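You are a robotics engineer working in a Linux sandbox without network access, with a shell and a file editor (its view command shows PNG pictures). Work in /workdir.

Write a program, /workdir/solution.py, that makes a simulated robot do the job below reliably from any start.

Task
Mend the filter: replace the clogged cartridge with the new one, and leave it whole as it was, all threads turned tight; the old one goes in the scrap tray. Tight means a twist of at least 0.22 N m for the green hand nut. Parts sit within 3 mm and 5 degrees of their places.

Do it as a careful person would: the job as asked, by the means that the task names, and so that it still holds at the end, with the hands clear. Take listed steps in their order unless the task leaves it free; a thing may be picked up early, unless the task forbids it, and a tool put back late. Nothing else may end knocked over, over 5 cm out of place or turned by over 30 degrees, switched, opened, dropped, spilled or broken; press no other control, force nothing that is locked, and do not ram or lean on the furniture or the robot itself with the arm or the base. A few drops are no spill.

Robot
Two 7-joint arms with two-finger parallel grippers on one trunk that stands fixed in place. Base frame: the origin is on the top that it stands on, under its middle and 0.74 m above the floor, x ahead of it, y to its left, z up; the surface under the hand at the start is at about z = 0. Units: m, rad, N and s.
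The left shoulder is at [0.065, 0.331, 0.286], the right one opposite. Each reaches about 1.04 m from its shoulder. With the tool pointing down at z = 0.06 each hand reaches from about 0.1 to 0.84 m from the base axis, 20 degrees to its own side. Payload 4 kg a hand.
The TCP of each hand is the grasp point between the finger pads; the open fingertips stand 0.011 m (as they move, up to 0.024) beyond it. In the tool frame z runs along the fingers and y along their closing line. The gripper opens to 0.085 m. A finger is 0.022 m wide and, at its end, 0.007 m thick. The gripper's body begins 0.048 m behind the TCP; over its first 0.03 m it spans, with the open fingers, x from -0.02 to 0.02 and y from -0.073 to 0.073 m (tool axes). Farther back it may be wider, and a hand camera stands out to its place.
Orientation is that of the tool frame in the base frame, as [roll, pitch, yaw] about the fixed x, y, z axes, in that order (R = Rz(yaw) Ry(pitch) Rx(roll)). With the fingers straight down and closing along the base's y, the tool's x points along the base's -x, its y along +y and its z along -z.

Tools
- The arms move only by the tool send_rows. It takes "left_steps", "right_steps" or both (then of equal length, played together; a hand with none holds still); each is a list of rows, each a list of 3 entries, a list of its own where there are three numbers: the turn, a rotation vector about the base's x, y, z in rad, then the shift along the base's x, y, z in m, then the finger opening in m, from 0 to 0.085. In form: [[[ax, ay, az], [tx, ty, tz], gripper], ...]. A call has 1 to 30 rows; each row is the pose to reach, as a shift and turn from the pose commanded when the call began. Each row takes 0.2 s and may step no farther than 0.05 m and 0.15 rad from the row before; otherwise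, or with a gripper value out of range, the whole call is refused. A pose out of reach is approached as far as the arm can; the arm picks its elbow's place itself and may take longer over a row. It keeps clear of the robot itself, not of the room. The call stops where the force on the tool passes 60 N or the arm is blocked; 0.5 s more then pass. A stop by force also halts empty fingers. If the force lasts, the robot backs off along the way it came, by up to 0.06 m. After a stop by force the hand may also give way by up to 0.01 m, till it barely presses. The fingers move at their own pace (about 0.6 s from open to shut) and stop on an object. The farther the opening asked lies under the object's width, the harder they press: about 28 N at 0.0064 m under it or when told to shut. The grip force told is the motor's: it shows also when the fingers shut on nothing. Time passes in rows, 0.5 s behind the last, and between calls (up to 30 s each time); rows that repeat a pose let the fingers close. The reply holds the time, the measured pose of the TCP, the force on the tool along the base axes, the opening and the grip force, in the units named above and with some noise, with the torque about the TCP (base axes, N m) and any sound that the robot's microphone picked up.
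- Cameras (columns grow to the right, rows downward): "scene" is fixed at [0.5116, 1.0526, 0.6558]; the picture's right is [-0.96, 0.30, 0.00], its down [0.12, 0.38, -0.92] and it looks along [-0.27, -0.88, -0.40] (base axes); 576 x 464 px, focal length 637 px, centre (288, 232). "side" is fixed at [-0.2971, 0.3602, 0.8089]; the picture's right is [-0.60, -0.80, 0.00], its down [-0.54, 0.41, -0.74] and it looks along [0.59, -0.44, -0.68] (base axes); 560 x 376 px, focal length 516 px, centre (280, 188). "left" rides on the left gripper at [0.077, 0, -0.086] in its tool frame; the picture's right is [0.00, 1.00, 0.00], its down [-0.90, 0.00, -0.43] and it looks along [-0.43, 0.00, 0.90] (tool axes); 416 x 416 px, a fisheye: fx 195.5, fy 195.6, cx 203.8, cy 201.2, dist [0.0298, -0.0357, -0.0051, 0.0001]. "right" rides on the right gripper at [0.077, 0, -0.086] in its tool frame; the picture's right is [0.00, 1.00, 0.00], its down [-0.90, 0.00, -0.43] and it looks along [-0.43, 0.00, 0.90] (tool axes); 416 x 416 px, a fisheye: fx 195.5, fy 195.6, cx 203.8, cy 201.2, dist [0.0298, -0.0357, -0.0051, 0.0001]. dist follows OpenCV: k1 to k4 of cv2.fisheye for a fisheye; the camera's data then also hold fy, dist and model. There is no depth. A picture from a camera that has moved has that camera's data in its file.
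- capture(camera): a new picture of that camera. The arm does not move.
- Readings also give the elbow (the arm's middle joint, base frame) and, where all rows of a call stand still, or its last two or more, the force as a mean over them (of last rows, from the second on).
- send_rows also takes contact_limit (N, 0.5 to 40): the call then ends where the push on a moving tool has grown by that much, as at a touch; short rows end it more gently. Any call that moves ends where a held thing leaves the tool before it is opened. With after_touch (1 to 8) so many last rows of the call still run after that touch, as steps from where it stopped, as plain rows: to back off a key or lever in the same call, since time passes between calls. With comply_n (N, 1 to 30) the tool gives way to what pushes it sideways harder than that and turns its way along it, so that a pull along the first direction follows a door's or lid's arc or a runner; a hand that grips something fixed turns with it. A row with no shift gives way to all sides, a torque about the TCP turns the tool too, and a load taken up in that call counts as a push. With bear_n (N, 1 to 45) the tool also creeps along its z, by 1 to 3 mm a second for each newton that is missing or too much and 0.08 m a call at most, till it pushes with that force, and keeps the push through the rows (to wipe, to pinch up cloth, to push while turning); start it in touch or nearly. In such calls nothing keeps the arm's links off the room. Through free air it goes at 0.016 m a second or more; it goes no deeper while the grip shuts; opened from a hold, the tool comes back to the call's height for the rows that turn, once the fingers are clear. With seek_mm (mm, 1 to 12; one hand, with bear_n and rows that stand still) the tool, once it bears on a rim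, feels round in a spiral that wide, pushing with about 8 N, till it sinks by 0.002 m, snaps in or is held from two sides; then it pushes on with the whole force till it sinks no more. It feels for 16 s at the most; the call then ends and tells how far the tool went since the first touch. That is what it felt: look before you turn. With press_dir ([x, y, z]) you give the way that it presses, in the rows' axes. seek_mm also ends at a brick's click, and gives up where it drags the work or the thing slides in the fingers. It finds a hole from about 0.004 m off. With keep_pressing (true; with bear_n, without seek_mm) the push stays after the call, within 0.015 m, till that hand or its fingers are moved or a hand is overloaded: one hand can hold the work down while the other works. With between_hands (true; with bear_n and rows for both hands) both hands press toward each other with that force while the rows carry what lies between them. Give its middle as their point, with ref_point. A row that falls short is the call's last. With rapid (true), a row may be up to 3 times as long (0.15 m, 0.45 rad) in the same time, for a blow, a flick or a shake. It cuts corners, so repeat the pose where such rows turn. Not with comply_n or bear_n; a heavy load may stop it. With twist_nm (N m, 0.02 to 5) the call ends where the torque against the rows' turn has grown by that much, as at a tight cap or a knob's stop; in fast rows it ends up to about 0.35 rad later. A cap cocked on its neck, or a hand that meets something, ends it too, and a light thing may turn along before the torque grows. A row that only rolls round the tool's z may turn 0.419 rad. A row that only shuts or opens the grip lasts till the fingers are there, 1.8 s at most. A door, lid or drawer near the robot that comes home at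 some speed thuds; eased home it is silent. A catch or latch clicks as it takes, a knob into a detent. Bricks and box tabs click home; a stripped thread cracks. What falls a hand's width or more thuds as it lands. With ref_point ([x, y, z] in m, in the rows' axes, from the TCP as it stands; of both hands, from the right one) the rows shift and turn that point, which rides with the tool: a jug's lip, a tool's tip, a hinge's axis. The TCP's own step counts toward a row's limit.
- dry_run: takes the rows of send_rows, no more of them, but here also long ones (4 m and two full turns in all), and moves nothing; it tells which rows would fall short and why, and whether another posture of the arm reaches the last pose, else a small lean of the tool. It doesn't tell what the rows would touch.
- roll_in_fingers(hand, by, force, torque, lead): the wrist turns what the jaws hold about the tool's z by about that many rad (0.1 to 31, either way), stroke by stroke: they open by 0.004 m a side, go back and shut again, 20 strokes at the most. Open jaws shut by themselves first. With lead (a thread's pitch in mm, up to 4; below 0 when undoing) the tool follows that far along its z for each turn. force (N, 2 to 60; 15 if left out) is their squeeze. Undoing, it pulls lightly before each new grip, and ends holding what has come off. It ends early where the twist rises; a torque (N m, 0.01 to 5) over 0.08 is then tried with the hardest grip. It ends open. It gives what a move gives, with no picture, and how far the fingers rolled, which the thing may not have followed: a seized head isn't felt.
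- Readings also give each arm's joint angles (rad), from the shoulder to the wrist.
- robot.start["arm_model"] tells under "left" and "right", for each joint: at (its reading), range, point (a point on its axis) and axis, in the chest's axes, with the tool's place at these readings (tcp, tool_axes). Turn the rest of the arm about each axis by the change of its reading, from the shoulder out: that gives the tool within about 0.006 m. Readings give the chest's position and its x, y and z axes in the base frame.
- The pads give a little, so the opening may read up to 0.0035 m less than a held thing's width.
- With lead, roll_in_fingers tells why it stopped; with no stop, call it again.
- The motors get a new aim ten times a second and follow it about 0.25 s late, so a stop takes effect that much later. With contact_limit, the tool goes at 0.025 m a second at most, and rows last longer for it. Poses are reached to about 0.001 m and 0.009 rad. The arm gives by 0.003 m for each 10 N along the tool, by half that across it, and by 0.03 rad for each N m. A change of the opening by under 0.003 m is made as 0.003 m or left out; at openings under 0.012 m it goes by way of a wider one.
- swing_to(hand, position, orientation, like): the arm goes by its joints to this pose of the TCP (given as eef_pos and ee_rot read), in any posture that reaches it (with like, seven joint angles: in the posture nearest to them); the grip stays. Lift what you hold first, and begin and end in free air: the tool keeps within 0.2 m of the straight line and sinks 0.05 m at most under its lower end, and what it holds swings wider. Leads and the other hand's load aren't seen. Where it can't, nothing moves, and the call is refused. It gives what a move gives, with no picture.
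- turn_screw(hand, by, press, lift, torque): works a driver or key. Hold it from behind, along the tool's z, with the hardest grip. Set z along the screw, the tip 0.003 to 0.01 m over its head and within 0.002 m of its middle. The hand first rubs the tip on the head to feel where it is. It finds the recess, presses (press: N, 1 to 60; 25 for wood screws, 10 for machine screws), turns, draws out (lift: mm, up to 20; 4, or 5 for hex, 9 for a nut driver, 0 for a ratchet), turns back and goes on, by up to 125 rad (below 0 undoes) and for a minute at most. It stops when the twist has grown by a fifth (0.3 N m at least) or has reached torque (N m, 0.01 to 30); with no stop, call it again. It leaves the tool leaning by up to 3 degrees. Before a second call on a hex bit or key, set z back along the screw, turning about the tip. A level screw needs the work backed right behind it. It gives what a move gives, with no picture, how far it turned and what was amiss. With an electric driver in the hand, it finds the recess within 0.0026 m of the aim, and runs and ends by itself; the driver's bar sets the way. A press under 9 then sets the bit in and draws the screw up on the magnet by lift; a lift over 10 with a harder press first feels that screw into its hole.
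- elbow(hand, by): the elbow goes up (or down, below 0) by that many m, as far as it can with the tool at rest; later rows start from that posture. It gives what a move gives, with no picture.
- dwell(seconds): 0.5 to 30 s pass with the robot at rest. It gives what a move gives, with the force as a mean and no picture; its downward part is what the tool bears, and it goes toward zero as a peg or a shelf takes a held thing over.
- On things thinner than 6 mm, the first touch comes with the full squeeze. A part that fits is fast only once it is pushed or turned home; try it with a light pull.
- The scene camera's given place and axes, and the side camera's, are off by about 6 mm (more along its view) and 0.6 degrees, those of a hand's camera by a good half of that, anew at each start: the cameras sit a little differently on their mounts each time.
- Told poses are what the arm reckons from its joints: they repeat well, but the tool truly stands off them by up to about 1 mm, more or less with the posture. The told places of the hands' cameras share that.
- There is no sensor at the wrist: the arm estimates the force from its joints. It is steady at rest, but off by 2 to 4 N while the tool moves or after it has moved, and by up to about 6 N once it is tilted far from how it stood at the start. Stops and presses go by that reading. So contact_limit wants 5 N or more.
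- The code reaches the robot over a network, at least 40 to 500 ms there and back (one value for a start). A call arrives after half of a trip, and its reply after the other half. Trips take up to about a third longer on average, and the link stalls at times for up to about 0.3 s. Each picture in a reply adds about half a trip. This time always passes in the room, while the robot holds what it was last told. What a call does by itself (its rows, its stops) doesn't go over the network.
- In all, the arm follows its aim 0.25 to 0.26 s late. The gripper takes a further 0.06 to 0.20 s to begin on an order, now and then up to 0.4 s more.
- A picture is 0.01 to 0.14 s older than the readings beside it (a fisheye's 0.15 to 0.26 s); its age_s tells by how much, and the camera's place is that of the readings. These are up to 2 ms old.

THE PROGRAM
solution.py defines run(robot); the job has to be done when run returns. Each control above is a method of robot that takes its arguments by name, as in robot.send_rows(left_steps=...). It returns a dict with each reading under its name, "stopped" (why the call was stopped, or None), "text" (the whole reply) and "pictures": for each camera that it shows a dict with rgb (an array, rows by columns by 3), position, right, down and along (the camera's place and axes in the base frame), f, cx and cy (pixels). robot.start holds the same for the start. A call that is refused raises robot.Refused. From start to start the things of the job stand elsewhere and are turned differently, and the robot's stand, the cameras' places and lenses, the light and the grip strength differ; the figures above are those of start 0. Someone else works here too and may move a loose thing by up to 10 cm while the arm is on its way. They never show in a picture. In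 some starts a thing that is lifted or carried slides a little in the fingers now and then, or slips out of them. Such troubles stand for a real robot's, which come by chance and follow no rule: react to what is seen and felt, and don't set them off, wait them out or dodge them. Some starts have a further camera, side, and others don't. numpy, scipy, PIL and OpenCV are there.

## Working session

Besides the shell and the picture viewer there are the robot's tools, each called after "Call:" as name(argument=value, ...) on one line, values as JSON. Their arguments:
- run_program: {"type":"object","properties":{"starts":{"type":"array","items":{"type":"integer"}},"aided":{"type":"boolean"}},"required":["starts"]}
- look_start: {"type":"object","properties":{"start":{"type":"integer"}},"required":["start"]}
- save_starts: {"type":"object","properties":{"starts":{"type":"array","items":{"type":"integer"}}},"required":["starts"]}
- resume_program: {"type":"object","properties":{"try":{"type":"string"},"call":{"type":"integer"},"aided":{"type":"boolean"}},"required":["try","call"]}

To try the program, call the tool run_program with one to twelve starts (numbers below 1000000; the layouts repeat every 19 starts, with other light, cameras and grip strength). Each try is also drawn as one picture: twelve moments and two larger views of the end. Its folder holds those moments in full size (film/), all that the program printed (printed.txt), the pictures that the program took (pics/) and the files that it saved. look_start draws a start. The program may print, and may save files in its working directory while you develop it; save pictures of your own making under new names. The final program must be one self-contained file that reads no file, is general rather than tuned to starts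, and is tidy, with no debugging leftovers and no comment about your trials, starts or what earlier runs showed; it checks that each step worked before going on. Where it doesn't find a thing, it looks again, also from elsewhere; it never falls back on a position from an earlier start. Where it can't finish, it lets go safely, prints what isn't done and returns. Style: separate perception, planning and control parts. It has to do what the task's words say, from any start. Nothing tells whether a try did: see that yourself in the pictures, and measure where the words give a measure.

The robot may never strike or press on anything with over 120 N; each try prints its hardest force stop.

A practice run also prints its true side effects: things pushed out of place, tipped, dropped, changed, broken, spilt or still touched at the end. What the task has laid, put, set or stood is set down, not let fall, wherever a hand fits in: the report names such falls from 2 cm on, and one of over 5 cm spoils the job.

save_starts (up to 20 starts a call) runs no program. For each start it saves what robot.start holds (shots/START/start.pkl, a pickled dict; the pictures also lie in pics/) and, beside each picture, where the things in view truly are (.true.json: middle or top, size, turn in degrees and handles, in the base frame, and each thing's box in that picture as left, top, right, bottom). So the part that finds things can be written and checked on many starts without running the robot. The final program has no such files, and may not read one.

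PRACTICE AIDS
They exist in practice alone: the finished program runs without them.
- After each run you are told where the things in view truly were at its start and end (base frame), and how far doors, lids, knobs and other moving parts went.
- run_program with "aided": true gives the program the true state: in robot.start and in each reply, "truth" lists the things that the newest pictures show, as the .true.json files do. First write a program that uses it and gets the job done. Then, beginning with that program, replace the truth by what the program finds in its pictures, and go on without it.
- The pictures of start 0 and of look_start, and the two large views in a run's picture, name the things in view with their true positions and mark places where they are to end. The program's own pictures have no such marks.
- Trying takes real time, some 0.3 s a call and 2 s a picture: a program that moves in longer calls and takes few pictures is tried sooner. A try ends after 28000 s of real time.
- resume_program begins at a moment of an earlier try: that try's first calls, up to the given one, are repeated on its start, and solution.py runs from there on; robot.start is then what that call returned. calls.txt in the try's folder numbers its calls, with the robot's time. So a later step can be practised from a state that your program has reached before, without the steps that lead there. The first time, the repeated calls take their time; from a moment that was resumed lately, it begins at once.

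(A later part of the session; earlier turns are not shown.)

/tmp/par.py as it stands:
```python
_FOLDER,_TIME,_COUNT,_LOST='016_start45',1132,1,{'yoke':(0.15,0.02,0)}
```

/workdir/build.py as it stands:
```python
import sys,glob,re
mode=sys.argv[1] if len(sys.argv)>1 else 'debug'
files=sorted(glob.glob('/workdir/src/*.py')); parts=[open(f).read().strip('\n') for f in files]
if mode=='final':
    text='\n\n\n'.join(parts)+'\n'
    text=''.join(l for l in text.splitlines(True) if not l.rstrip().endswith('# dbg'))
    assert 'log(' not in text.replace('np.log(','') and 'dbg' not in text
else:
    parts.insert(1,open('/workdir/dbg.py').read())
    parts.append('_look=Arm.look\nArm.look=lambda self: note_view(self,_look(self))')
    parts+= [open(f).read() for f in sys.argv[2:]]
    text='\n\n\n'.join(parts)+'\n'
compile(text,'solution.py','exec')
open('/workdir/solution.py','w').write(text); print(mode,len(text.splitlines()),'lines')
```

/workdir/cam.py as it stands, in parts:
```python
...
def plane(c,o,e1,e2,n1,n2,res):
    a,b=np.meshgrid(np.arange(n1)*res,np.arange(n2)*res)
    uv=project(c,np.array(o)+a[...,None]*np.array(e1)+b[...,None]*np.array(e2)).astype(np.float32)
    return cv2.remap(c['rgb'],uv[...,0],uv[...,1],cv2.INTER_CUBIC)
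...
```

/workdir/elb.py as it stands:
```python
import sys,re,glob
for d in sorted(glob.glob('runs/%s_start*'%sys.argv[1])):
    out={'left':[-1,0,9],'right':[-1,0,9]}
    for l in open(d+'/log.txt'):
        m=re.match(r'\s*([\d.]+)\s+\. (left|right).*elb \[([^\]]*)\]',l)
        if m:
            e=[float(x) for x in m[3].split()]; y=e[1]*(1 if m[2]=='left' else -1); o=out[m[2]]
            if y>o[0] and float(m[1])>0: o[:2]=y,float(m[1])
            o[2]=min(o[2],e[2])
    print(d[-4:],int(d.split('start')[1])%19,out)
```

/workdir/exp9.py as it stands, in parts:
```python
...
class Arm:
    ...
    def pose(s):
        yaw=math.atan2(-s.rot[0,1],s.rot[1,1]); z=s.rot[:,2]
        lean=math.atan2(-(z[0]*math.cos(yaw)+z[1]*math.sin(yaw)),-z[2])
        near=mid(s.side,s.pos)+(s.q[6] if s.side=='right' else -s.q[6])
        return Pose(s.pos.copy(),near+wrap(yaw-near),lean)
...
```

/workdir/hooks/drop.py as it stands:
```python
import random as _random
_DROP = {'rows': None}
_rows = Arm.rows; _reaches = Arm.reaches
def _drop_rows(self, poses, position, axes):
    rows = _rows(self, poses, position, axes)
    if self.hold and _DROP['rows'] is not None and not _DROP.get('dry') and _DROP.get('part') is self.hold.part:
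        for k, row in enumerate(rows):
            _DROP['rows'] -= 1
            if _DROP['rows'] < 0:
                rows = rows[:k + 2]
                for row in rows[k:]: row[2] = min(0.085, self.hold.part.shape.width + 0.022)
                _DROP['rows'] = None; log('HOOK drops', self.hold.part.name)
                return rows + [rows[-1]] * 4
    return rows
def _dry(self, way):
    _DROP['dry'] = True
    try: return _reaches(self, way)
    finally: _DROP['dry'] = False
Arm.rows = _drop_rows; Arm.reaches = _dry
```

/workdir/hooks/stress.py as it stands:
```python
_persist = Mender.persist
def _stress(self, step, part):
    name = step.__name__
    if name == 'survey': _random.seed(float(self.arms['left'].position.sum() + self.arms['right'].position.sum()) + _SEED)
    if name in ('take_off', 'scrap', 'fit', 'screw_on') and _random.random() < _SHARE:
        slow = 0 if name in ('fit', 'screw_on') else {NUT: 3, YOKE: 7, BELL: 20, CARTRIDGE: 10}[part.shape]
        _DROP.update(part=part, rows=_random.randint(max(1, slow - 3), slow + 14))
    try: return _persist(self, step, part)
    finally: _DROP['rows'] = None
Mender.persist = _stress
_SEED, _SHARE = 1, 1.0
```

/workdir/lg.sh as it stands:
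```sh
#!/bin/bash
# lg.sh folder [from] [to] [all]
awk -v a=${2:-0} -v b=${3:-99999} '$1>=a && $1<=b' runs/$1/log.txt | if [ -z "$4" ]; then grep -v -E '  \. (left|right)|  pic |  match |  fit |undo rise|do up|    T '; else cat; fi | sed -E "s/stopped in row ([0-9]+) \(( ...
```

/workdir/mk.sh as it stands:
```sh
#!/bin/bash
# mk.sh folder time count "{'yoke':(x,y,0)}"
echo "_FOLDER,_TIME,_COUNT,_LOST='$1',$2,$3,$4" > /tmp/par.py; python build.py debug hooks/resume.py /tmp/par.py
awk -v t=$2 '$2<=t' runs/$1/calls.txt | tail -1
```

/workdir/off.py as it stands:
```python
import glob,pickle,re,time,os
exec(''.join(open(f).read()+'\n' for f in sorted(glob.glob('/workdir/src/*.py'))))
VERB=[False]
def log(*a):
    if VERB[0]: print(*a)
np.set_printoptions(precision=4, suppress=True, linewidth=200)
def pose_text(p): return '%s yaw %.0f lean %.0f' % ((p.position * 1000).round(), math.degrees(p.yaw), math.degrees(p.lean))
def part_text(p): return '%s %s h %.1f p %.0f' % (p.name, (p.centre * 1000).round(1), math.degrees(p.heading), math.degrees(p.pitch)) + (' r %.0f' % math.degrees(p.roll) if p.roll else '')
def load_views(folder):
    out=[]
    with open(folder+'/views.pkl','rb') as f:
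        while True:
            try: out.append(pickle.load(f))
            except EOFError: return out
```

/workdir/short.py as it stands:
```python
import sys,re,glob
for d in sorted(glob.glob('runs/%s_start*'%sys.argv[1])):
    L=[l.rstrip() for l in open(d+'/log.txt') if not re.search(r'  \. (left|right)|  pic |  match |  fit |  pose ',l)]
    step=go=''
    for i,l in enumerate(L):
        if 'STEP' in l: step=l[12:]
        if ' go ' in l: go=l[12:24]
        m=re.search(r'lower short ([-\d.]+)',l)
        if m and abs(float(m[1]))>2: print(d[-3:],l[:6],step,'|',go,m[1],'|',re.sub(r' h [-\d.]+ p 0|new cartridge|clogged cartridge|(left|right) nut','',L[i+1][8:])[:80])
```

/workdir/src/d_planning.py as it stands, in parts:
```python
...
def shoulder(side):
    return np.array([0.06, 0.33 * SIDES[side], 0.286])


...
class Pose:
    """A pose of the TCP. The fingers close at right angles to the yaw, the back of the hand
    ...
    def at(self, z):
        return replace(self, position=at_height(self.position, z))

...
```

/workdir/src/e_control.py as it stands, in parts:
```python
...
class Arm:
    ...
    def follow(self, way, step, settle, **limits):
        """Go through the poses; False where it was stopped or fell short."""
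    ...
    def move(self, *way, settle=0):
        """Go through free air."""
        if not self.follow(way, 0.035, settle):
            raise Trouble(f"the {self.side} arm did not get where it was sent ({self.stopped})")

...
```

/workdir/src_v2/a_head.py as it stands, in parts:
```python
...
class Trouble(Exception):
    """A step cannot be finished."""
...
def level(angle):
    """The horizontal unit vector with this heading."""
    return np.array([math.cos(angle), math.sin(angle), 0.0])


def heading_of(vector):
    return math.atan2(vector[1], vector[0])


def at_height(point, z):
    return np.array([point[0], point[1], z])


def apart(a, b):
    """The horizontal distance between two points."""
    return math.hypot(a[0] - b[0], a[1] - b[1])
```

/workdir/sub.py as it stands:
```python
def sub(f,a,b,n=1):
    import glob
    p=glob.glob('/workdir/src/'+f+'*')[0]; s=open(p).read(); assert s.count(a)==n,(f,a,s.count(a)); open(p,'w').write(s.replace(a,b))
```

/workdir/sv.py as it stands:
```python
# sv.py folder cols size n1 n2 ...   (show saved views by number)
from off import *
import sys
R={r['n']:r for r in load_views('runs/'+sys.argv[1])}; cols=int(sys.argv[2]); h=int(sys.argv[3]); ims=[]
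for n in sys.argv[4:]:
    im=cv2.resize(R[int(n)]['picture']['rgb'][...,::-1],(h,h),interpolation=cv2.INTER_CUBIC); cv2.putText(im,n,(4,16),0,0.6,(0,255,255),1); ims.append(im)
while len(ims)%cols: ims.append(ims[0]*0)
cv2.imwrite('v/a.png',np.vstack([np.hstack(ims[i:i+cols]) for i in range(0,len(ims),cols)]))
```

```bash
cd /workdir && cat hooks/resume.py; ./mk.sh 019_start110 536.9 2 "{'bell':(0.28,0.1,0)}"
```

```text
import re as _re
def _restore(self):
    d='/workdir/runs/'+_FOLDER; R=[]
    with open(d+'/views.pkl','rb') as f:
        while True:
            try: R.append(_pickle.load(f))
            except EOFError: break
    M={r['side']:r['mount'] for r in R}
    V=[View(r['picture'],M[r['side']]) for r in R if not np.any(r['mount']) and r['position'][2]>0.3]
    s=open(d+'/log.txt').read(); i=s.index('survey {'); t=s[i:s.index('STEP',i)]
    n=[float(x) for x in _re.findall(r'-?\d+\.\d*',t)]
    st=np.array(n[6:12]).reshape(2,3); c=st.mean(0)
    b=self.bench=Bench({'left':st,'right':np.array(n[:6]).reshape(2,3)},TableMap(V,c),find_tray(V,c,0.35))
    b.parts=[*self.nuts,self.yoke,self.bell,self.old,self.new]
    for p in b.parts: p.become(b.seat(p,'left'))
    self.new.centre=np.array(n[-4:-1]); self.main=max(SIDES,key=lambda side: apart(shoulder(side),b.tray.centre))
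    for k,a in self.arms.items(): a.mount=M[k]; a.width=b.width[k]; a.opening=min(WIDEST,a.gap)
    P={p.name:p for p in b.parts}; last=None
    for l in s.splitlines():
        m=_re.match(r'\s*([\d.]+) ',l)
        if not m: continue
        if float(m[1])>_TIME: break
        if 'STEP' in l: last=l.split('STEP ')[1]
        m=_re.search(r'(?:->|found) ([a-z ]+) \[([^\]]*)\] h ([-\d.]+) p ([-\d.]+)',l)
        if m:
            p=P[m[1]]; p.centre=np.array([float(x) for x in m[2].split()])/1000; p.heading=math.radians(float(m[3])); p.pitch=math.radians(float(m[4])); p.lost=False
    for name,near in _LOST.items(): P[name].lose(np.array(near))
    self.use(self.main); log('restored',last,[part_text(p) for p in b.parts]); return last
_steps=Mender.steps
def _later(self):
    last=_restore(self); S=_steps(self); i=[w for w,_,_ in S].index(last); return S[i:i+_COUNT]
Mender.steps=_later
debug 1734 lines
284 536.8 s send_rows
```

Call:
resume_program(try="019_start110", call=284)

```text
start 110: the program ran to its end; ended at 750 s after 129 calls; force stops 0; side effects: none; picture: runs/020_start110/film.png
truly, at the start (base frame, m): new cartridge middle [0.218, 0.196, 0.048], turned -93.0 degrees; filter bell middle [0.189, -0.03, 0.101], turned -90.0 degrees; clamp yoke middle [0.189, -0.03, 0.146], turned -90.0 degrees; green hand nut middle [0.189, 0.026, 0.165], turned -90.0 degrees; green hand nut middle [0.189, -0.086, 0.165], turned -90.0 degrees; scrap tray top [0.294, -0.255, 0.004], turned 88.0 degrees; filter leaflet middle [0.437, 0.134, 0.133], turned -82.0 degrees; scrap tray middle [0.294, -0.255, 0.018], turned -92.0 degrees
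truly, at the end (base frame, m): new cartridge middle [0.189, -0.03, 0.088], turned -115.0 degrees; filter bell middle [0.09, 0.096, 0.061], turned 91.0 degrees; clamp yoke middle [0.3, -0.081, 0.006], turned -90.0 degrees; green hand nut middle [0.16, -0.225, 0.013], turned 1.0 degrees; green hand nut middle [0.065, -0.184, 0.013], turned 0.0 degrees; clogged cartridge middle [0.295, -0.254, 0.052], turned -106.0 degrees; scrap tray top [0.294, -0.255, 0.004], turned 88.0 degrees; filter leaflet middle [0.439, 0.134, 0.133], turned -82.0 degrees; label middle [0.144, 0.475, 0.075], turned -90.0 degrees
truly, parts that move: mailer right inner wall turns from 90 (shut) to 0 (open) degrees: 0 at the start, 0 to 0 on the way, 0 at the end; mailer right wall top turns from 90 (shut) to 0 (open) degrees: 0 at the start, 0 to 0 on the way, 0 at the end; mailer right outer wall turns from 90 (shut) to 0 (open) degrees: -0 at the start, -0 to -0 on the way, -0 at the end; mailer right front ear turns from 90 (shut) to 0 (open) degrees: -0 at the start, -0 to -0 on the way, -0 at the end; mailer right back ear turns from 90 (shut) to 0 (open) degrees: 0 at the start, 0 to 0 on the way, 0 at the end; mailer back wall turns from 90 (shut) to 0 (open) degrees: -0 at the start, -0 to -0 on the way, -0 at the end; mailer right lid wing turns from 90 (shut) to 0 (open) degrees: 0 at the start, 0 to 0 on the way, 0 at the end; mailer front wall turns from 90 (shut) to 0 (open) degrees: 0 at the start, 0 to 0 on the way, 0 at the end
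Trouble: the right arm did not get where it was sent (None).
Trouble: the right arm did not get where it was sent (None).
Trouble: the right arm did not get where it was sent (None).
Trouble: the right arm did not get where it was sent (None).
Trouble: the right arm did not get where it was sent (None).
Trouble: the right arm did not get where it was sent (None).
Not done: fit the bell; fit the yoke.
```

```bash
cd /workdir && ./lg.sh 020_start110 0 9999 | uniq -f1 | head -70; ./lg.sh 020_start110 0 9999 all | grep -B6 -m2 TROUBLE | cut -c1-220
```

```text
 544.7 restored fit the bell ['right nut [  66.2 -183.5   13. ] h 28.6 p 0', 'left nut [ 161.1 -224.5   13. ] h 29.7 p 0', 'yoke [300.6 -79.6   6. ] h 90.3 p 0', 'bell [280.  100.   49.5] h 
 544.7 STEP fit the bell
 544.7   go a lookout left cost 0.02 [241.6 166.8 300. ] yaw 120 lean 0 3
 548.5   guess 0.77 bell [168.  450.   49.5] h 0.0 p 0
 548.5   go a lookout left cost 0.07 [ 91.  505.1 191. ] yaw 180 lean 0 4
 554.7   go a lookout left cost 0.19 [234.6 356.4 191. ] yaw 330 lean 0 3
 556.0     elbow [-0.131   0.3311  0.6613]
 564.5   guess 0.76 bell [326.  100.   49.5] h 0.0 p 0
 564.5   go a lookout left cost 0.80 [259.4 193.6 191. ] yaw 150 lean 0 3
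 566.0     elbow [0.0098 0.158  0.667 ]
 574.7   go a lookout left cost 0.16 [259.4  83.6 191. ] yaw 150 lean 0 3
 578.0   go a lookout left cost 0.04 [323.  100.1 300. ] yaw 180 lean 0 3
 581.5   guess 0.88 bell [201.2  27.2  27.2] h 6.0 p 90
 581.5   go a lookout left cost 0.00 [157.1 148.7 170. ] yaw 120 lean 0 3
 587.1   go a lookout left cost 0.07 [129.9 -27.4 170. ] yaw 180 lean 0 3
 592.0       recognise 0.24 bell [183.8  18.6  32.2] h 0.5 p 90
 592.0   guess 0.86 bell [ 296.  -250.    49.5] h 0.0 p 0
 592.0   go a lookout left cost 0.01 [ 257.6 -128.2  191. ] yaw 120 lean 0 3
 598.5   go a lookout left cost 0.01 [ 257.6 -238.2  191. ] yaw 120 lean 0 3
 599.8     elbow [0.264  0.1712 0.6179]
 603.5   go a lookout left cost 0.06 [219.6 280.6 300. ] yaw 90 lean 0 3
 609.2   guess 0.89 bell [337.   94.4  27.2] h 174.0 p 90
 609.2   go a lookout left cost 0.32 [264.7  78.3 170. ] yaw 150 lean 0 3
 614.9   go a lookout left cost 0.93 [209.5 226.3 170. ] yaw 150 lean 0 3
 618.8       recognise 0.62 bell [329.4  99.7  54.2] h 356.9 p 44
 618.8   found bell [329.4  99.7  54.2] h 356.9 p 44
 618.8   go the bell left cost 4.24 [312.  100.7  36.2] yaw -3 lean -26 3
 629.8       pose 0.95
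 629.8   sight bell [329.4  99.7  54.2] h 356.9 p 44 -> bell [331.3  99.7  54.2] h 356.6 p 44
 640.0   in hand bell [331.3  99.9  54.2] h 356.6 p 44 -> None
 640.0   go a free spot left cost 5.68 [290.   46.2  27.8] yaw 90 lean 20 3
 661.0   lower short -2.1 TOUCH
 663.6   go a lookout left cost 0.01 [251.4 137.4 300. ] yaw 120 lean 0 3
 667.5   guess 0.96 bell [287.   70.6  27.2] h 90.0 p 90
 667.5   go a lookout left cost 0.00 [193.6 137.4 170. ] yaw 120 lean 0 3
 672.0   go a lookout left cost 0.71 [275.4 109.2 170. ] yaw 150 lean 0 3
 675.8       recognise 1.26 bell [288.3  69.8  27.2] h 89.9 p 90
 675.8   found bell [288.3  69.8  27.2] h 89.9 p 90
 685.3   go the bell right cost 2.20 [288.3  44.8  27.2] yaw 284 lean -34 3
 690.1       pose 1.33
 690.1   sight bell [288.3  69.8  27.2] h 89.9 p 90 -> bell [288.3  68.2  27.2] h 88.9 p 90
 699.4   in hand bell [283.1  67.   27.2] h 88.9 p 90 -> None
 699.4   go a free spot right cost 1.73 [90.1 95.9 25.1] yaw 405 lean 55 3
 718.4   lower short -0.5 TOUCH
 721.5   sight bell [89.8 95.6 49.5] h 584.9 p 0 -> bell [90.8 94.8 49.5] h 584.9 p 0
 725.8 TROUBLE the right arm did not get where it was sent (None)
 721.5         . right [ 90.5  95.5 138.9] yaw 405 lean 55 gap 74.5 gf 0.0 F [-1.7, 1.5, 1.1] tw 0.230 elb [ 0.34 -0.03  0.38] q7 2.117  
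 721.5         pic 19
 721.5       match bell 0.98 [91.2 94.2 99. ]
 721.5       fit light agree 1.00 swell -0.4 px 0.78
 721.5   sight bell [89.8 95.6 49.5] h 584.9 p 0 -> bell [90.8 94.8 49.5] h 584.9 p 0
 725.8         . right [ 90.4  95.3 266.4] yaw 405 lean 55 gap 74.5 gf 0.0 F [-0.2, 1.3, 1.0] tw 0.170 elb [ 0.28 -0.04  0.49] q7 2.206  
 725.8 TROUBLE the right arm did not get where it was sent (None)
 727.0         . right [ 90.4  95.3 266.3] yaw 405 lean 55 gap 85.3 gf 0.0 F [-0.1, 1.3, 1.2] tw 0.140 elb [ 0.28 -0.04  0.49] q7 2.206  
 727.9         . right [ 90.4  95.3 266.3] yaw 405 lean 55 gap 85.3 gf 0.0 F [-0.1, 1.3, 1.2] tw 0.150 elb [ 0.28 -0.04  0.49] q7 2.206  
 730.3         . right [ 90.9  95.9 269.7] yaw 404 lean 55 gap 85.3 gf 0.1 F [1.1, 0.6, 4.5] tw 0.090 elb [ 0.28 -0.04  0.5 ] q7 2.218  
 730.3 TROUBLE the right arm did not get where it was sent (None)
```

View /workdir/runs/020_start110/film.png

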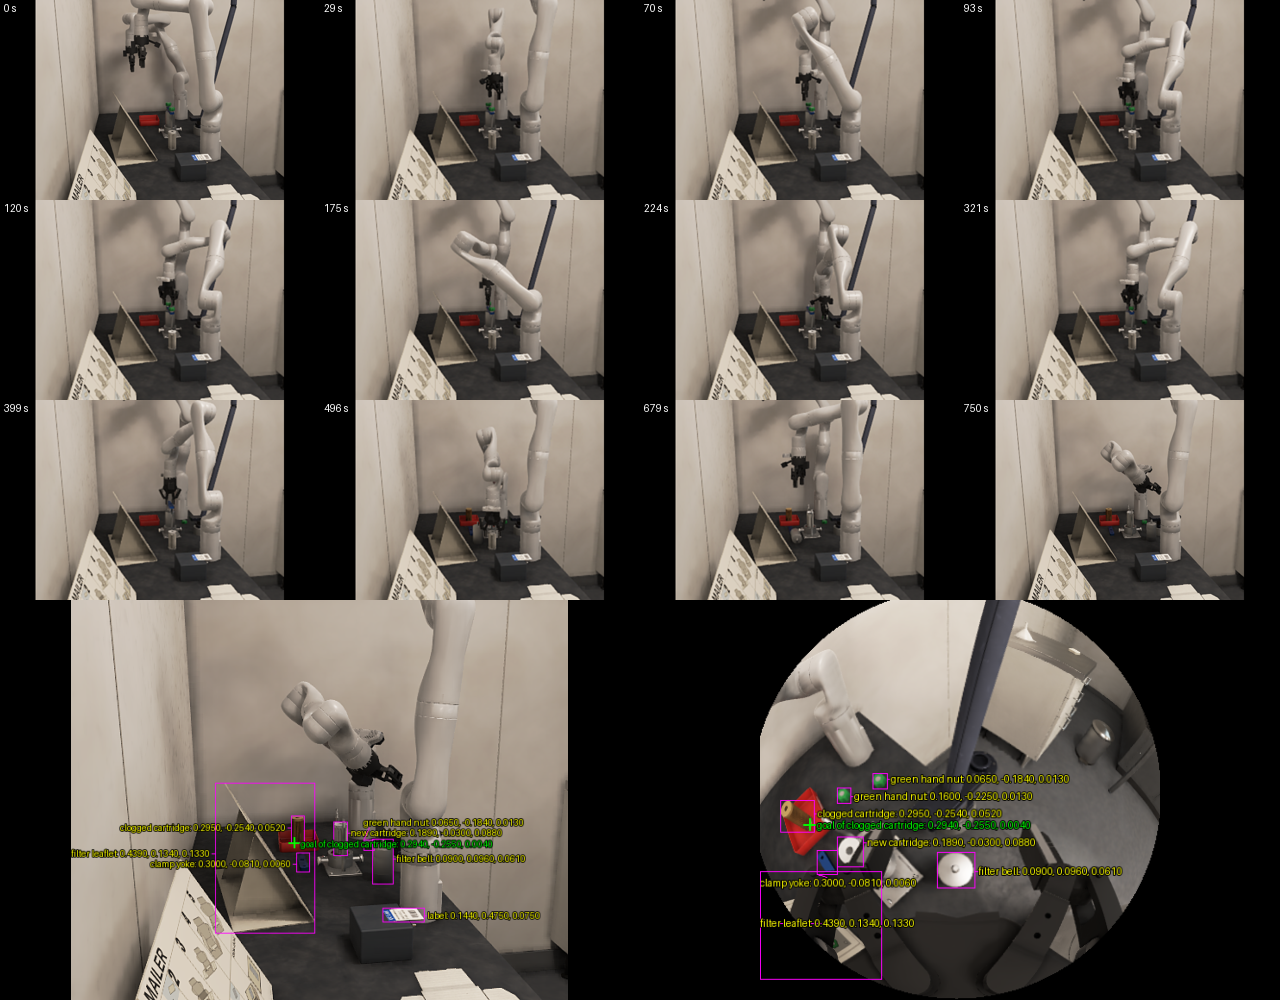

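```bash
cd /workdir && cat > /tmp/e5.py <<'EOF'
from sub import sub
sub('e', '''    def swing(self, posture):
        """Rise, and go to a posture in which the whole arm stands in one upright plane."""
        if self.position[2] < 0.33:
            self.move(self.pose.at(0.33))
''', '''    def rise(self):
        """Get above all things. Where the hand cannot go straight up, it is drawn in and uprighted."""
        for share in (0.0, 0.5, 1.0):
            if self.position[2] > 0.32:
                return
            outward = level(heading_of(self.position - shoulder(self.side)))
            place = self.position + share * (0.35 - apart(self.position, shoulder(self.side))) * outward
            self.follow([Pose(at_height(place, 0.33), self.pose.yaw, (1 - share) * self.pose.lean)], 0.035, 0)
            if self.stopped:
                break
        if self.position[2] < 0.25:
            raise Trouble(f"the {self.side} arm cannot rise ({self.stopped})")

    def swing(self, posture):
        """Rise, and go to a posture in which the whole arm stands in one upright plane."""
        self.rise()
''')
EOF
PYTHONPATH=. python /tmp/e5.py; ./mk.sh 019_start110 536.9 2 "{'bell':(0.28,0.1,0)}"
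```

```text
debug 1746 lines
284 536.8 s send_rows
```

Call:
resume_program(try="019_start110", call=284)

```text
start 110: the program ran to its end; ended at 968 s after 277 calls; force stops 0; side effects: none; picture: runs/021_start110/film.png
truly, at the start (base frame, m): new cartridge middle [0.218, 0.196, 0.048], turned -93.0 degrees; filter bell middle [0.189, -0.03, 0.101], turned -90.0 degrees; clamp yoke middle [0.189, -0.03, 0.146], turned -90.0 degrees; green hand nut middle [0.189, 0.026, 0.165], turned -90.0 degrees; green hand nut middle [0.189, -0.086, 0.165], turned -90.0 degrees; scrap tray top [0.294, -0.255, 0.004], turned 88.0 degrees; filter leaflet middle [0.437, 0.134, 0.133], turned -82.0 degrees; scrap tray middle [0.294, -0.255, 0.018], turned -92.0 degrees
truly, at the end (base frame, m): new cartridge middle [0.189, -0.03, 0.088], turned -115.0 degrees; filter bell middle [0.19, -0.03, 0.101], turned 123.0 degrees; clamp yoke middle [0.189, -0.03, 0.146], turned -90.0 degrees; green hand nut middle [0.16, -0.225, 0.013], turned 1.0 degrees; green hand nut middle [0.065, -0.184, 0.013], turned 0.0 degrees; clogged cartridge middle [0.295, -0.254, 0.052], turned -106.0 degrees; scrap tray top [0.294, -0.255, 0.004], turned 88.0 degrees
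truly, parts that move: mailer right inner wall turns from 90 (shut) to 0 (open) degrees: 0 at the start, 0 to 0 on the way, 0 at the end; mailer right wall top turns from 90 (shut) to 0 (open) degrees: 0 at the start, 0 to 0 on the way, 0 at the end; mailer right outer wall turns from 90 (shut) to 0 (open) degrees: -0 at the start, -0 to -0 on the way, -0 at the end; mailer right front ear turns from 90 (shut) to 0 (open) degrees: -0 at the start, -0 to -0 on the way, -0 at the end; mailer right back ear turns from 90 (shut) to 0 (open) degrees: 0 at the start, 0 to 0 on the way, 0 at the end; mailer right lid wing turns from 90 (shut) to 0 (open) degrees: 0 at the start, 0 to 0 on the way, 0 at the end
Trouble: the fingers met something on their way to the yoke.
The filter is mended.
```

```bash
cd /workdir && ./lg.sh 021_start110 720 9999 | uniq -f1 | head -80
```

```text
 722.4   go a lookout left cost 0.94 [220.  122.2 170. ] yaw 150 lean 0 3
 726.2       recognise 0.65 bell [329.3 100.2  55.2] h -2.0 p 46
 726.2   found bell [329.3 100.2  55.2] h -2.0 p 46
 726.2   go the bell left cost 4.19 [311.4 100.8  37.7] yaw -2 lean -26 3
 737.5       pose 0.90
 737.5   sight bell [329.3 100.2  55.2] h -2.0 p 46 -> bell [330.5  99.2  55.2] h -3.4 p 46
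 747.9   in hand bell [330.4  98.5  55.2] h -3.4 p 46 -> None
 747.9   go a free spot left cost 5.66 [289.7  45.5  27.4] yaw 90 lean 18 3
 767.5   lower short 3.1 TOUCH
 770.1   go a lookout left cost 0.01 [251.4 137.4 300. ] yaw 120 lean 0 3
 774.2   guess 0.96 bell [287.   67.8  27.2] h 84.0 p 90
 774.2   go a lookout left cost 0.00 [193.9 140.3 170. ] yaw 120 lean 0 3
 778.8   go a lookout left cost 0.72 [275.1 100.7 170. ] yaw 150 lean 0 3
 780.3     elbow [-0.0432  0.263   0.689 ]
 784.5       recognise 1.16 bell [288.1  68.5  27.2] h 89.3 p 90
 784.5   found bell [288.1  68.5  27.2] h 89.3 p 90
 793.9   go the bell right cost 2.19 [287.8  43.5  27.2] yaw 284 lean -34 3
 798.6       pose 1.21
 798.6   sight bell [288.1  68.5  27.2] h 89.3 p 90 -> bell [287.7  66.9  27.2] h 88.9 p 90
 807.8   in hand bell [281.1  65.3  27.2] h 88.9 p 90 -> None
 807.8   go a free spot right cost 1.78 [89.8 95.9 24.7] yaw 405 lean 56 3
 829.3   lower short 1.2 TOUCH
 832.3   sight bell [89.8 95.6 49.5] h 584.9 p 0 -> bell [91.  95.3 49.5] h 584.9 p 0
 846.7   go the bell left cost 0.08 [91.  95.3 85. ] yaw 105 lean 0 3
 851.3   sight bell [91.  95.3 49.5] h 584.9 p 0 -> bell [90.6 96.8 49.5] h 584.9 p 0
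 858.0   in hand bell [90.6 96.8 49.5] h 584.9 p 0 -> None
 858.0   go the filter left cost 0.94 [189.8 -29.4 124.5] yaw 135 lean -0 3
 873.5   lower short 0.1 TOUCH
 876.3   sight bell [189.8 -29.4  89.5] h 314.9 p 0 -> bell [190.3 -29.   89.5] h 314.9 p 0
 876.3 STEP fit the yoke
 876.3   go the yoke left cost 0.34 [300.6 -79.6  25.5] yaw 90 lean 0 3
 881.3   sight yoke [300.6 -79.6   6. ] h 90.3 p 0 -> yoke [300.7 -79.7   6. ] h 90.3 p 0
 884.8 TROUBLE the fingers met something on their way to the yoke
 888.2   go a lookout left cost 0.00 [262.3 -12.9 300. ] yaw 120 lean 0 3
 891.2   guess 1.00 yoke [314.7  -1.3   6. ] h 90.0 p 0
 891.2   go a lookout left cost 0.03 [259.9  75.7 170. ] yaw 90 lean 0 3
 896.7   go a lookout left cost 1.08 [ 292.5 -134.5  170. ] yaw 240 lean 0 3
 904.4       recognise 0.83 yoke [316.2  -2.2   6. ] h 90.2 p 0
 904.4   found yoke [316.5  -1.8   6. ] h 90.3 p 0
 904.4   go the yoke left cost 4.46 [316.6 -26.8  25.5] yaw 76 lean 0 3
 915.7   sight yoke [316.5  -1.8   6. ] h 90.3 p 0 -> yoke [315.9  -1.3   6. ] h 90.3 p 0
 921.6   in hand yoke [321.9  -2.9   6. ] h 90.3 p 0 -> None
 921.6   go a free spot left cost 1.79 [289.8  46.6  26.2] yaw 90 lean 0 3
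 925.6     elbow [0.2549 0.233  0.6459]
 936.8   lower short 0.6 TOUCH
 939.4   sight yoke [289.8  70.6   6. ] h 89.9 p 0 -> yoke [290.7  73.3   6. ] h 90.0 p 0
 939.4   go the yoke left cost 0.74 [290.7  73.3  25.5] yaw 90 lean 0 3
 943.9   sight yoke [290.7  73.3   6. ] h 90.0 p 0 -> yoke [290.6  72.7   6. ] h 90.1 p 0
 949.4   in hand yoke [290.7  72.7   6. ] h 90.1 p 0 -> yoke [291.2  72.7   6. ] h 90.1 p 0
 949.4   go the filter left cost 0.88 [189.3 -29.2 165.4] yaw 90 lean 0 3
 960.1   lower short -0.1 TOUCH
 962.8   sight yoke [189.8 -29.4 146. ] h 90.2 p 0 -> yoke [190.2 -28.8 146. ] h 90.4 p 0
```

```bash
cd /workdir && ./lg.sh 021_start110 876 889 all | grep -v -E "match|fit " | cut -c1-220; grep -n "pic" runs/021_start110/log.txt | awk '$2>875 && $2<900'
```

```text
 876.3         . left [189.8 -29.  204.9] yaw 135 lean -0 gap 74.5 gf 0.0 F [0.9, 0.2, -1.2] tw 0.030 elb [0.15 0.23 0.69] q7 -0.618  
 876.3         pic 41
 876.3   sight bell [189.8 -29.4  89.5] h 314.9 p 0 -> bell [190.3 -29.   89.5] h 314.9 p 0
 876.3   go the yoke left cost 0.34 [300.6 -79.6  25.5] yaw 90 lean 0 3
 878.1         . left [190.  -28.6 221.7] yaw 135 lean -0 gap 74.5 gf 0.0 F [-0.2, 0.7, -2.5] tw -0.160 elb [0.15 0.24 0.69] q7 -0.602  
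 881.3         . left [300.4 -80.2  84.8] yaw 90 lean -0 gap 46.4 gf 0.0 F [1.9, 0.7, -0.8] tw -0.030 elb [0.27 0.15 0.6 ] q7 0.145  
 881.3         pic 42
 881.3   sight yoke [300.6 -79.6   6. ] h 90.3 p 0 -> yoke [300.7 -79.7   6. ] h 90.3 p 0
 884.8         . left [301.  -79.7  33.3] yaw 90 lean -0 gap 46.4 gf 0.1 F [-0.9, 0.8, 0.5] tw 0.000 elb [0.28 0.12 0.58] q7 0.098 TOUCH
 884.8 TROUBLE the fingers met something on their way to the yoke
 886.2         . left [301.1 -79.4  33.1] yaw 90 lean 0 gap 71.6 gf 0.1 F [-0.8, 0.2, -0.9] tw 0.010 elb [0.28 0.13 0.58] q7 0.099  
 888.2         . left [300.9 -79.4 230.3] yaw 90 lean 0 gap 71.6 gf 0.0 F [-0.3, 1.0, -1.3] tw -0.070 elb [0.23 0.21 0.65] q7 0.269  
 888.2   go a lookout left cost 0.00 [262.3 -12.9 300. ] yaw 120 lean 0 3
296: 876.3         pic 41
304: 881.3         pic 42
315: 891.2         pic 43
320: 896.7         pic 44
```

```bash
cd /workdir && python sv.py 021_start110 3 480 41 42 43; grep -E "^ ?88[0-9]" runs/021_start110/log.txt | grep TOUCH -i | cut -c1-400; grep -E " 884.8" runs/021_start110/log.txt | cut -c150-500; ls runs/021_start110
```

```text
(left hand): the force on the tool changed by as much as was asked; the commanded pose now lies on the row's line, as far along as the tool got 

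calls.txt
film
film.png
log.txt
pics
printed.txt
solution.py
views.pkl
```

View /workdir/v/a.png

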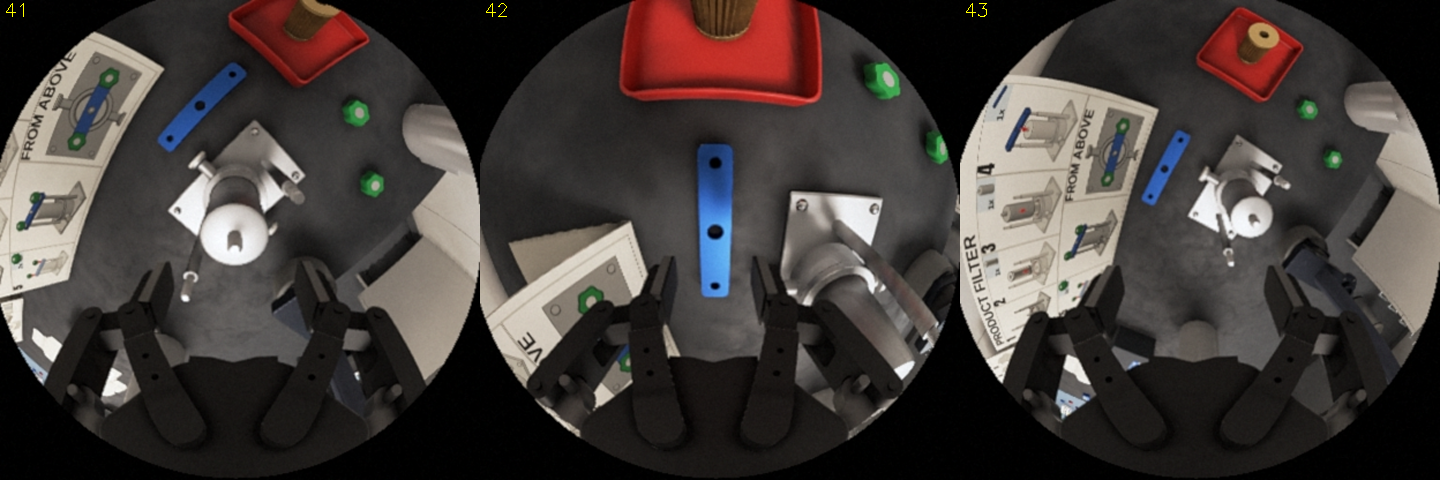

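```bash
cd /workdir && for f in runs/019_*; do echo -n "${f#runs/} afresh:$(grep -c afresh $f/log.txt) dry:$(grep -c '  dry' $f/log.txt) lower:$(grep -c 'lower short' $f/log.txt) seated:$(grep -c 'seated?' $f/log.txt) lookout:$(grep -c 'a lookout' $f/log.txt) "; grep -A3 afresh $f/log.txt | grep -E ' go ' | awk '{printf "%s %s; ", $3,$4}'; echo; done; python short.py 019 | tail -20; python elb.py 019 | tail -13
```

```text
019_start107 afresh:0 dry:0 lower:10 seated:0 lookout:1 
019_start108 afresh:0 dry:1 lower:11 seated:1 lookout:1 
019_start109 afresh:0 dry:0 lower:15 seated:4 lookout:1 
019_start110 afresh:4 dry:62 lower:6 seated:0 lookout:303 a lookout; a lookout; a lookout; a lookout; 
019_start111 afresh:0 dry:0 lower:16 seated:6 lookout:1 
019_start112 afresh:0 dry:0 lower:10 seated:0 lookout:1 
019_start113 afresh:1 dry:15 lower:11 seated:1 lookout:1 
019_start114 afresh:0 dry:0 lower:11 seated:1 lookout:1 
019_start115 afresh:0 dry:0 lower:13 seated:3 lookout:1 
019_start116 afresh:0 dry:0 lower:10 seated:0 lookout:1 
019_start117 afresh:0 dry:1 lower:10 seated:0 lookout:1 
019_start118 afresh:0 dry:0 lower:10 seated:0 lookout:1 
109  592.8 fit the yoke | the filter l 27.4 |  seated? yoke [189.6  70.4 146. ] -> None
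109  595.5 fit the yoke | the filter l 27.7 |  seated? yoke [189.6  70.4 146. ] -> None
109  598.2 fit the yoke | the filter l 27.8 |  seated? yoke [189.6  70.4 146. ] -> None
110  379.0 take off the left nut | a free spot  3.5 |  sight  [ 159.8 -224.4   13. ] ->  [ 161.1 -224.5   13. ]
110  510.2 fit the new cartridge | the filter r 8.6 |  sight  [189.1 -30.1  88. ] ->  [189.1 -30.   88. ]
111  604.7 fit the yoke | the filter l 27.7 |  seated? yoke [188.2  68.9 146. ] -> None
111  607.6 fit the yoke | the filter l 27.6 |  seated? yoke [188.2  68.9 146. ] -> None
111  610.5 fit the yoke | the filter l 26.8 |  seated? yoke [188.2  68.9 146. ] -> None
111  792.8 screw on the left nut | the filter l 8.5 |  seated?  [188.7 124.9 173. ] ->  [184.7 128.4 173. ]
111  795.8 screw on the left nut | the filter l 7.4 |  seated?  [188.7 124.9 173. ] ->  [185.6 128.9 173. ]
111  798.5 screw on the left nut | the filter l 8.4 |  seated?  [188.7 124.9 173. ] ->  [187.2 129.1 173. ]
113  413.2 take off the yoke | a free spot  2.7 |  sight yoke [259.5 175.4   6. ] -> yoke [260.  175.1   6. ]
113  604.0 screw on the right nut | the filter l 6.1 |  seated?  [189.4 -85.6 173. ] ->  [189.  -80.1 173. ]
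114  572.6 fit the yoke | the filter l 27.9 |  seated? yoke [188.8  69.  146. ] -> None
115  537.9 fit the yoke | the filter l 27.6 |  seated? yoke [189.4  71.6 146. ] -> None
115  540.5 fit the yoke | the filter l 27.1 |  seated? yoke [189.4  71.6 146. ] -> None
115  543.0 fit the yoke | the filter l 27.4 |  seated? yoke [189.4  71.6 146. ] -> None
116  412.1 take off the left nut | a free spot  4.1 |  sight  [ 154.3 -219.5   13. ] ->  [ 154.9 -218.8   13. ]
118  425.1 take off the yoke | a free spot  2.1 |  sight yoke [272.8 140.4   6. ] -> yoke [271.5 141.5   6. ]
118  757.4 screw on the left nut | the filter l -4.4 |  do up [189.5  76.2 181.3] yaw -3 lean -0 twist 0.05 gap 35.1 None
t107 12 {'left': [0.34, 7.8, 0.5], 'right': [0.34, 48.2, 0.59]}
t108 13 {'left': [0.38, 234.0, 0.45], 'right': [0.34, 41.1, 0.59]}
t109 14 {'left': [0.39, 248.7, 0.52], 'right': [0.34, 42.0, 0.6]}
t110 15 {'left': [0.51, 1340.8, 0.53], 'right': [0.47, 1911.8, 0.57]}
t111 16 {'left': [0.39, 255.5, 0.54], 'right': [0.34, 44.1, 0.58]}
t112 17 {'left': [0.34, 7.8, 0.58], 'right': [0.39, 887.0, 0.48]}
t113 18 {'left': [0.34, 8.0, 0.45], 'right': [0.34, 518.6, 0.6]}
t114 0 {'left': [0.4, 424.0, 0.54], 'right': [0.34, 43.3, 0.59]}
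t115 1 {'left': [0.38, 277.5, 0.51], 'right': [0.34, 40.4, 0.61]}
t116 2 {'left': [0.35, 536.5, 0.5], 'right': [0.34, 49.8, 0.62]}
t117 3 {'left': [0.34, 7.8, 0.46], 'right': [0.34, 48.4, 0.65]}
t118 4 {'left': [0.34, 8.2, 0.47], 'right': [0.34, 47.2, 0.62]}
```

```bash
cd /workdir && cp -r src src_v3 && echo "_SEED, _SHARE = 7, 0.5" > /tmp/par.py && python build.py debug hooks/drop.py hooks/stress.py /tmp/par.py
```

```text
debug 1747 lines
```

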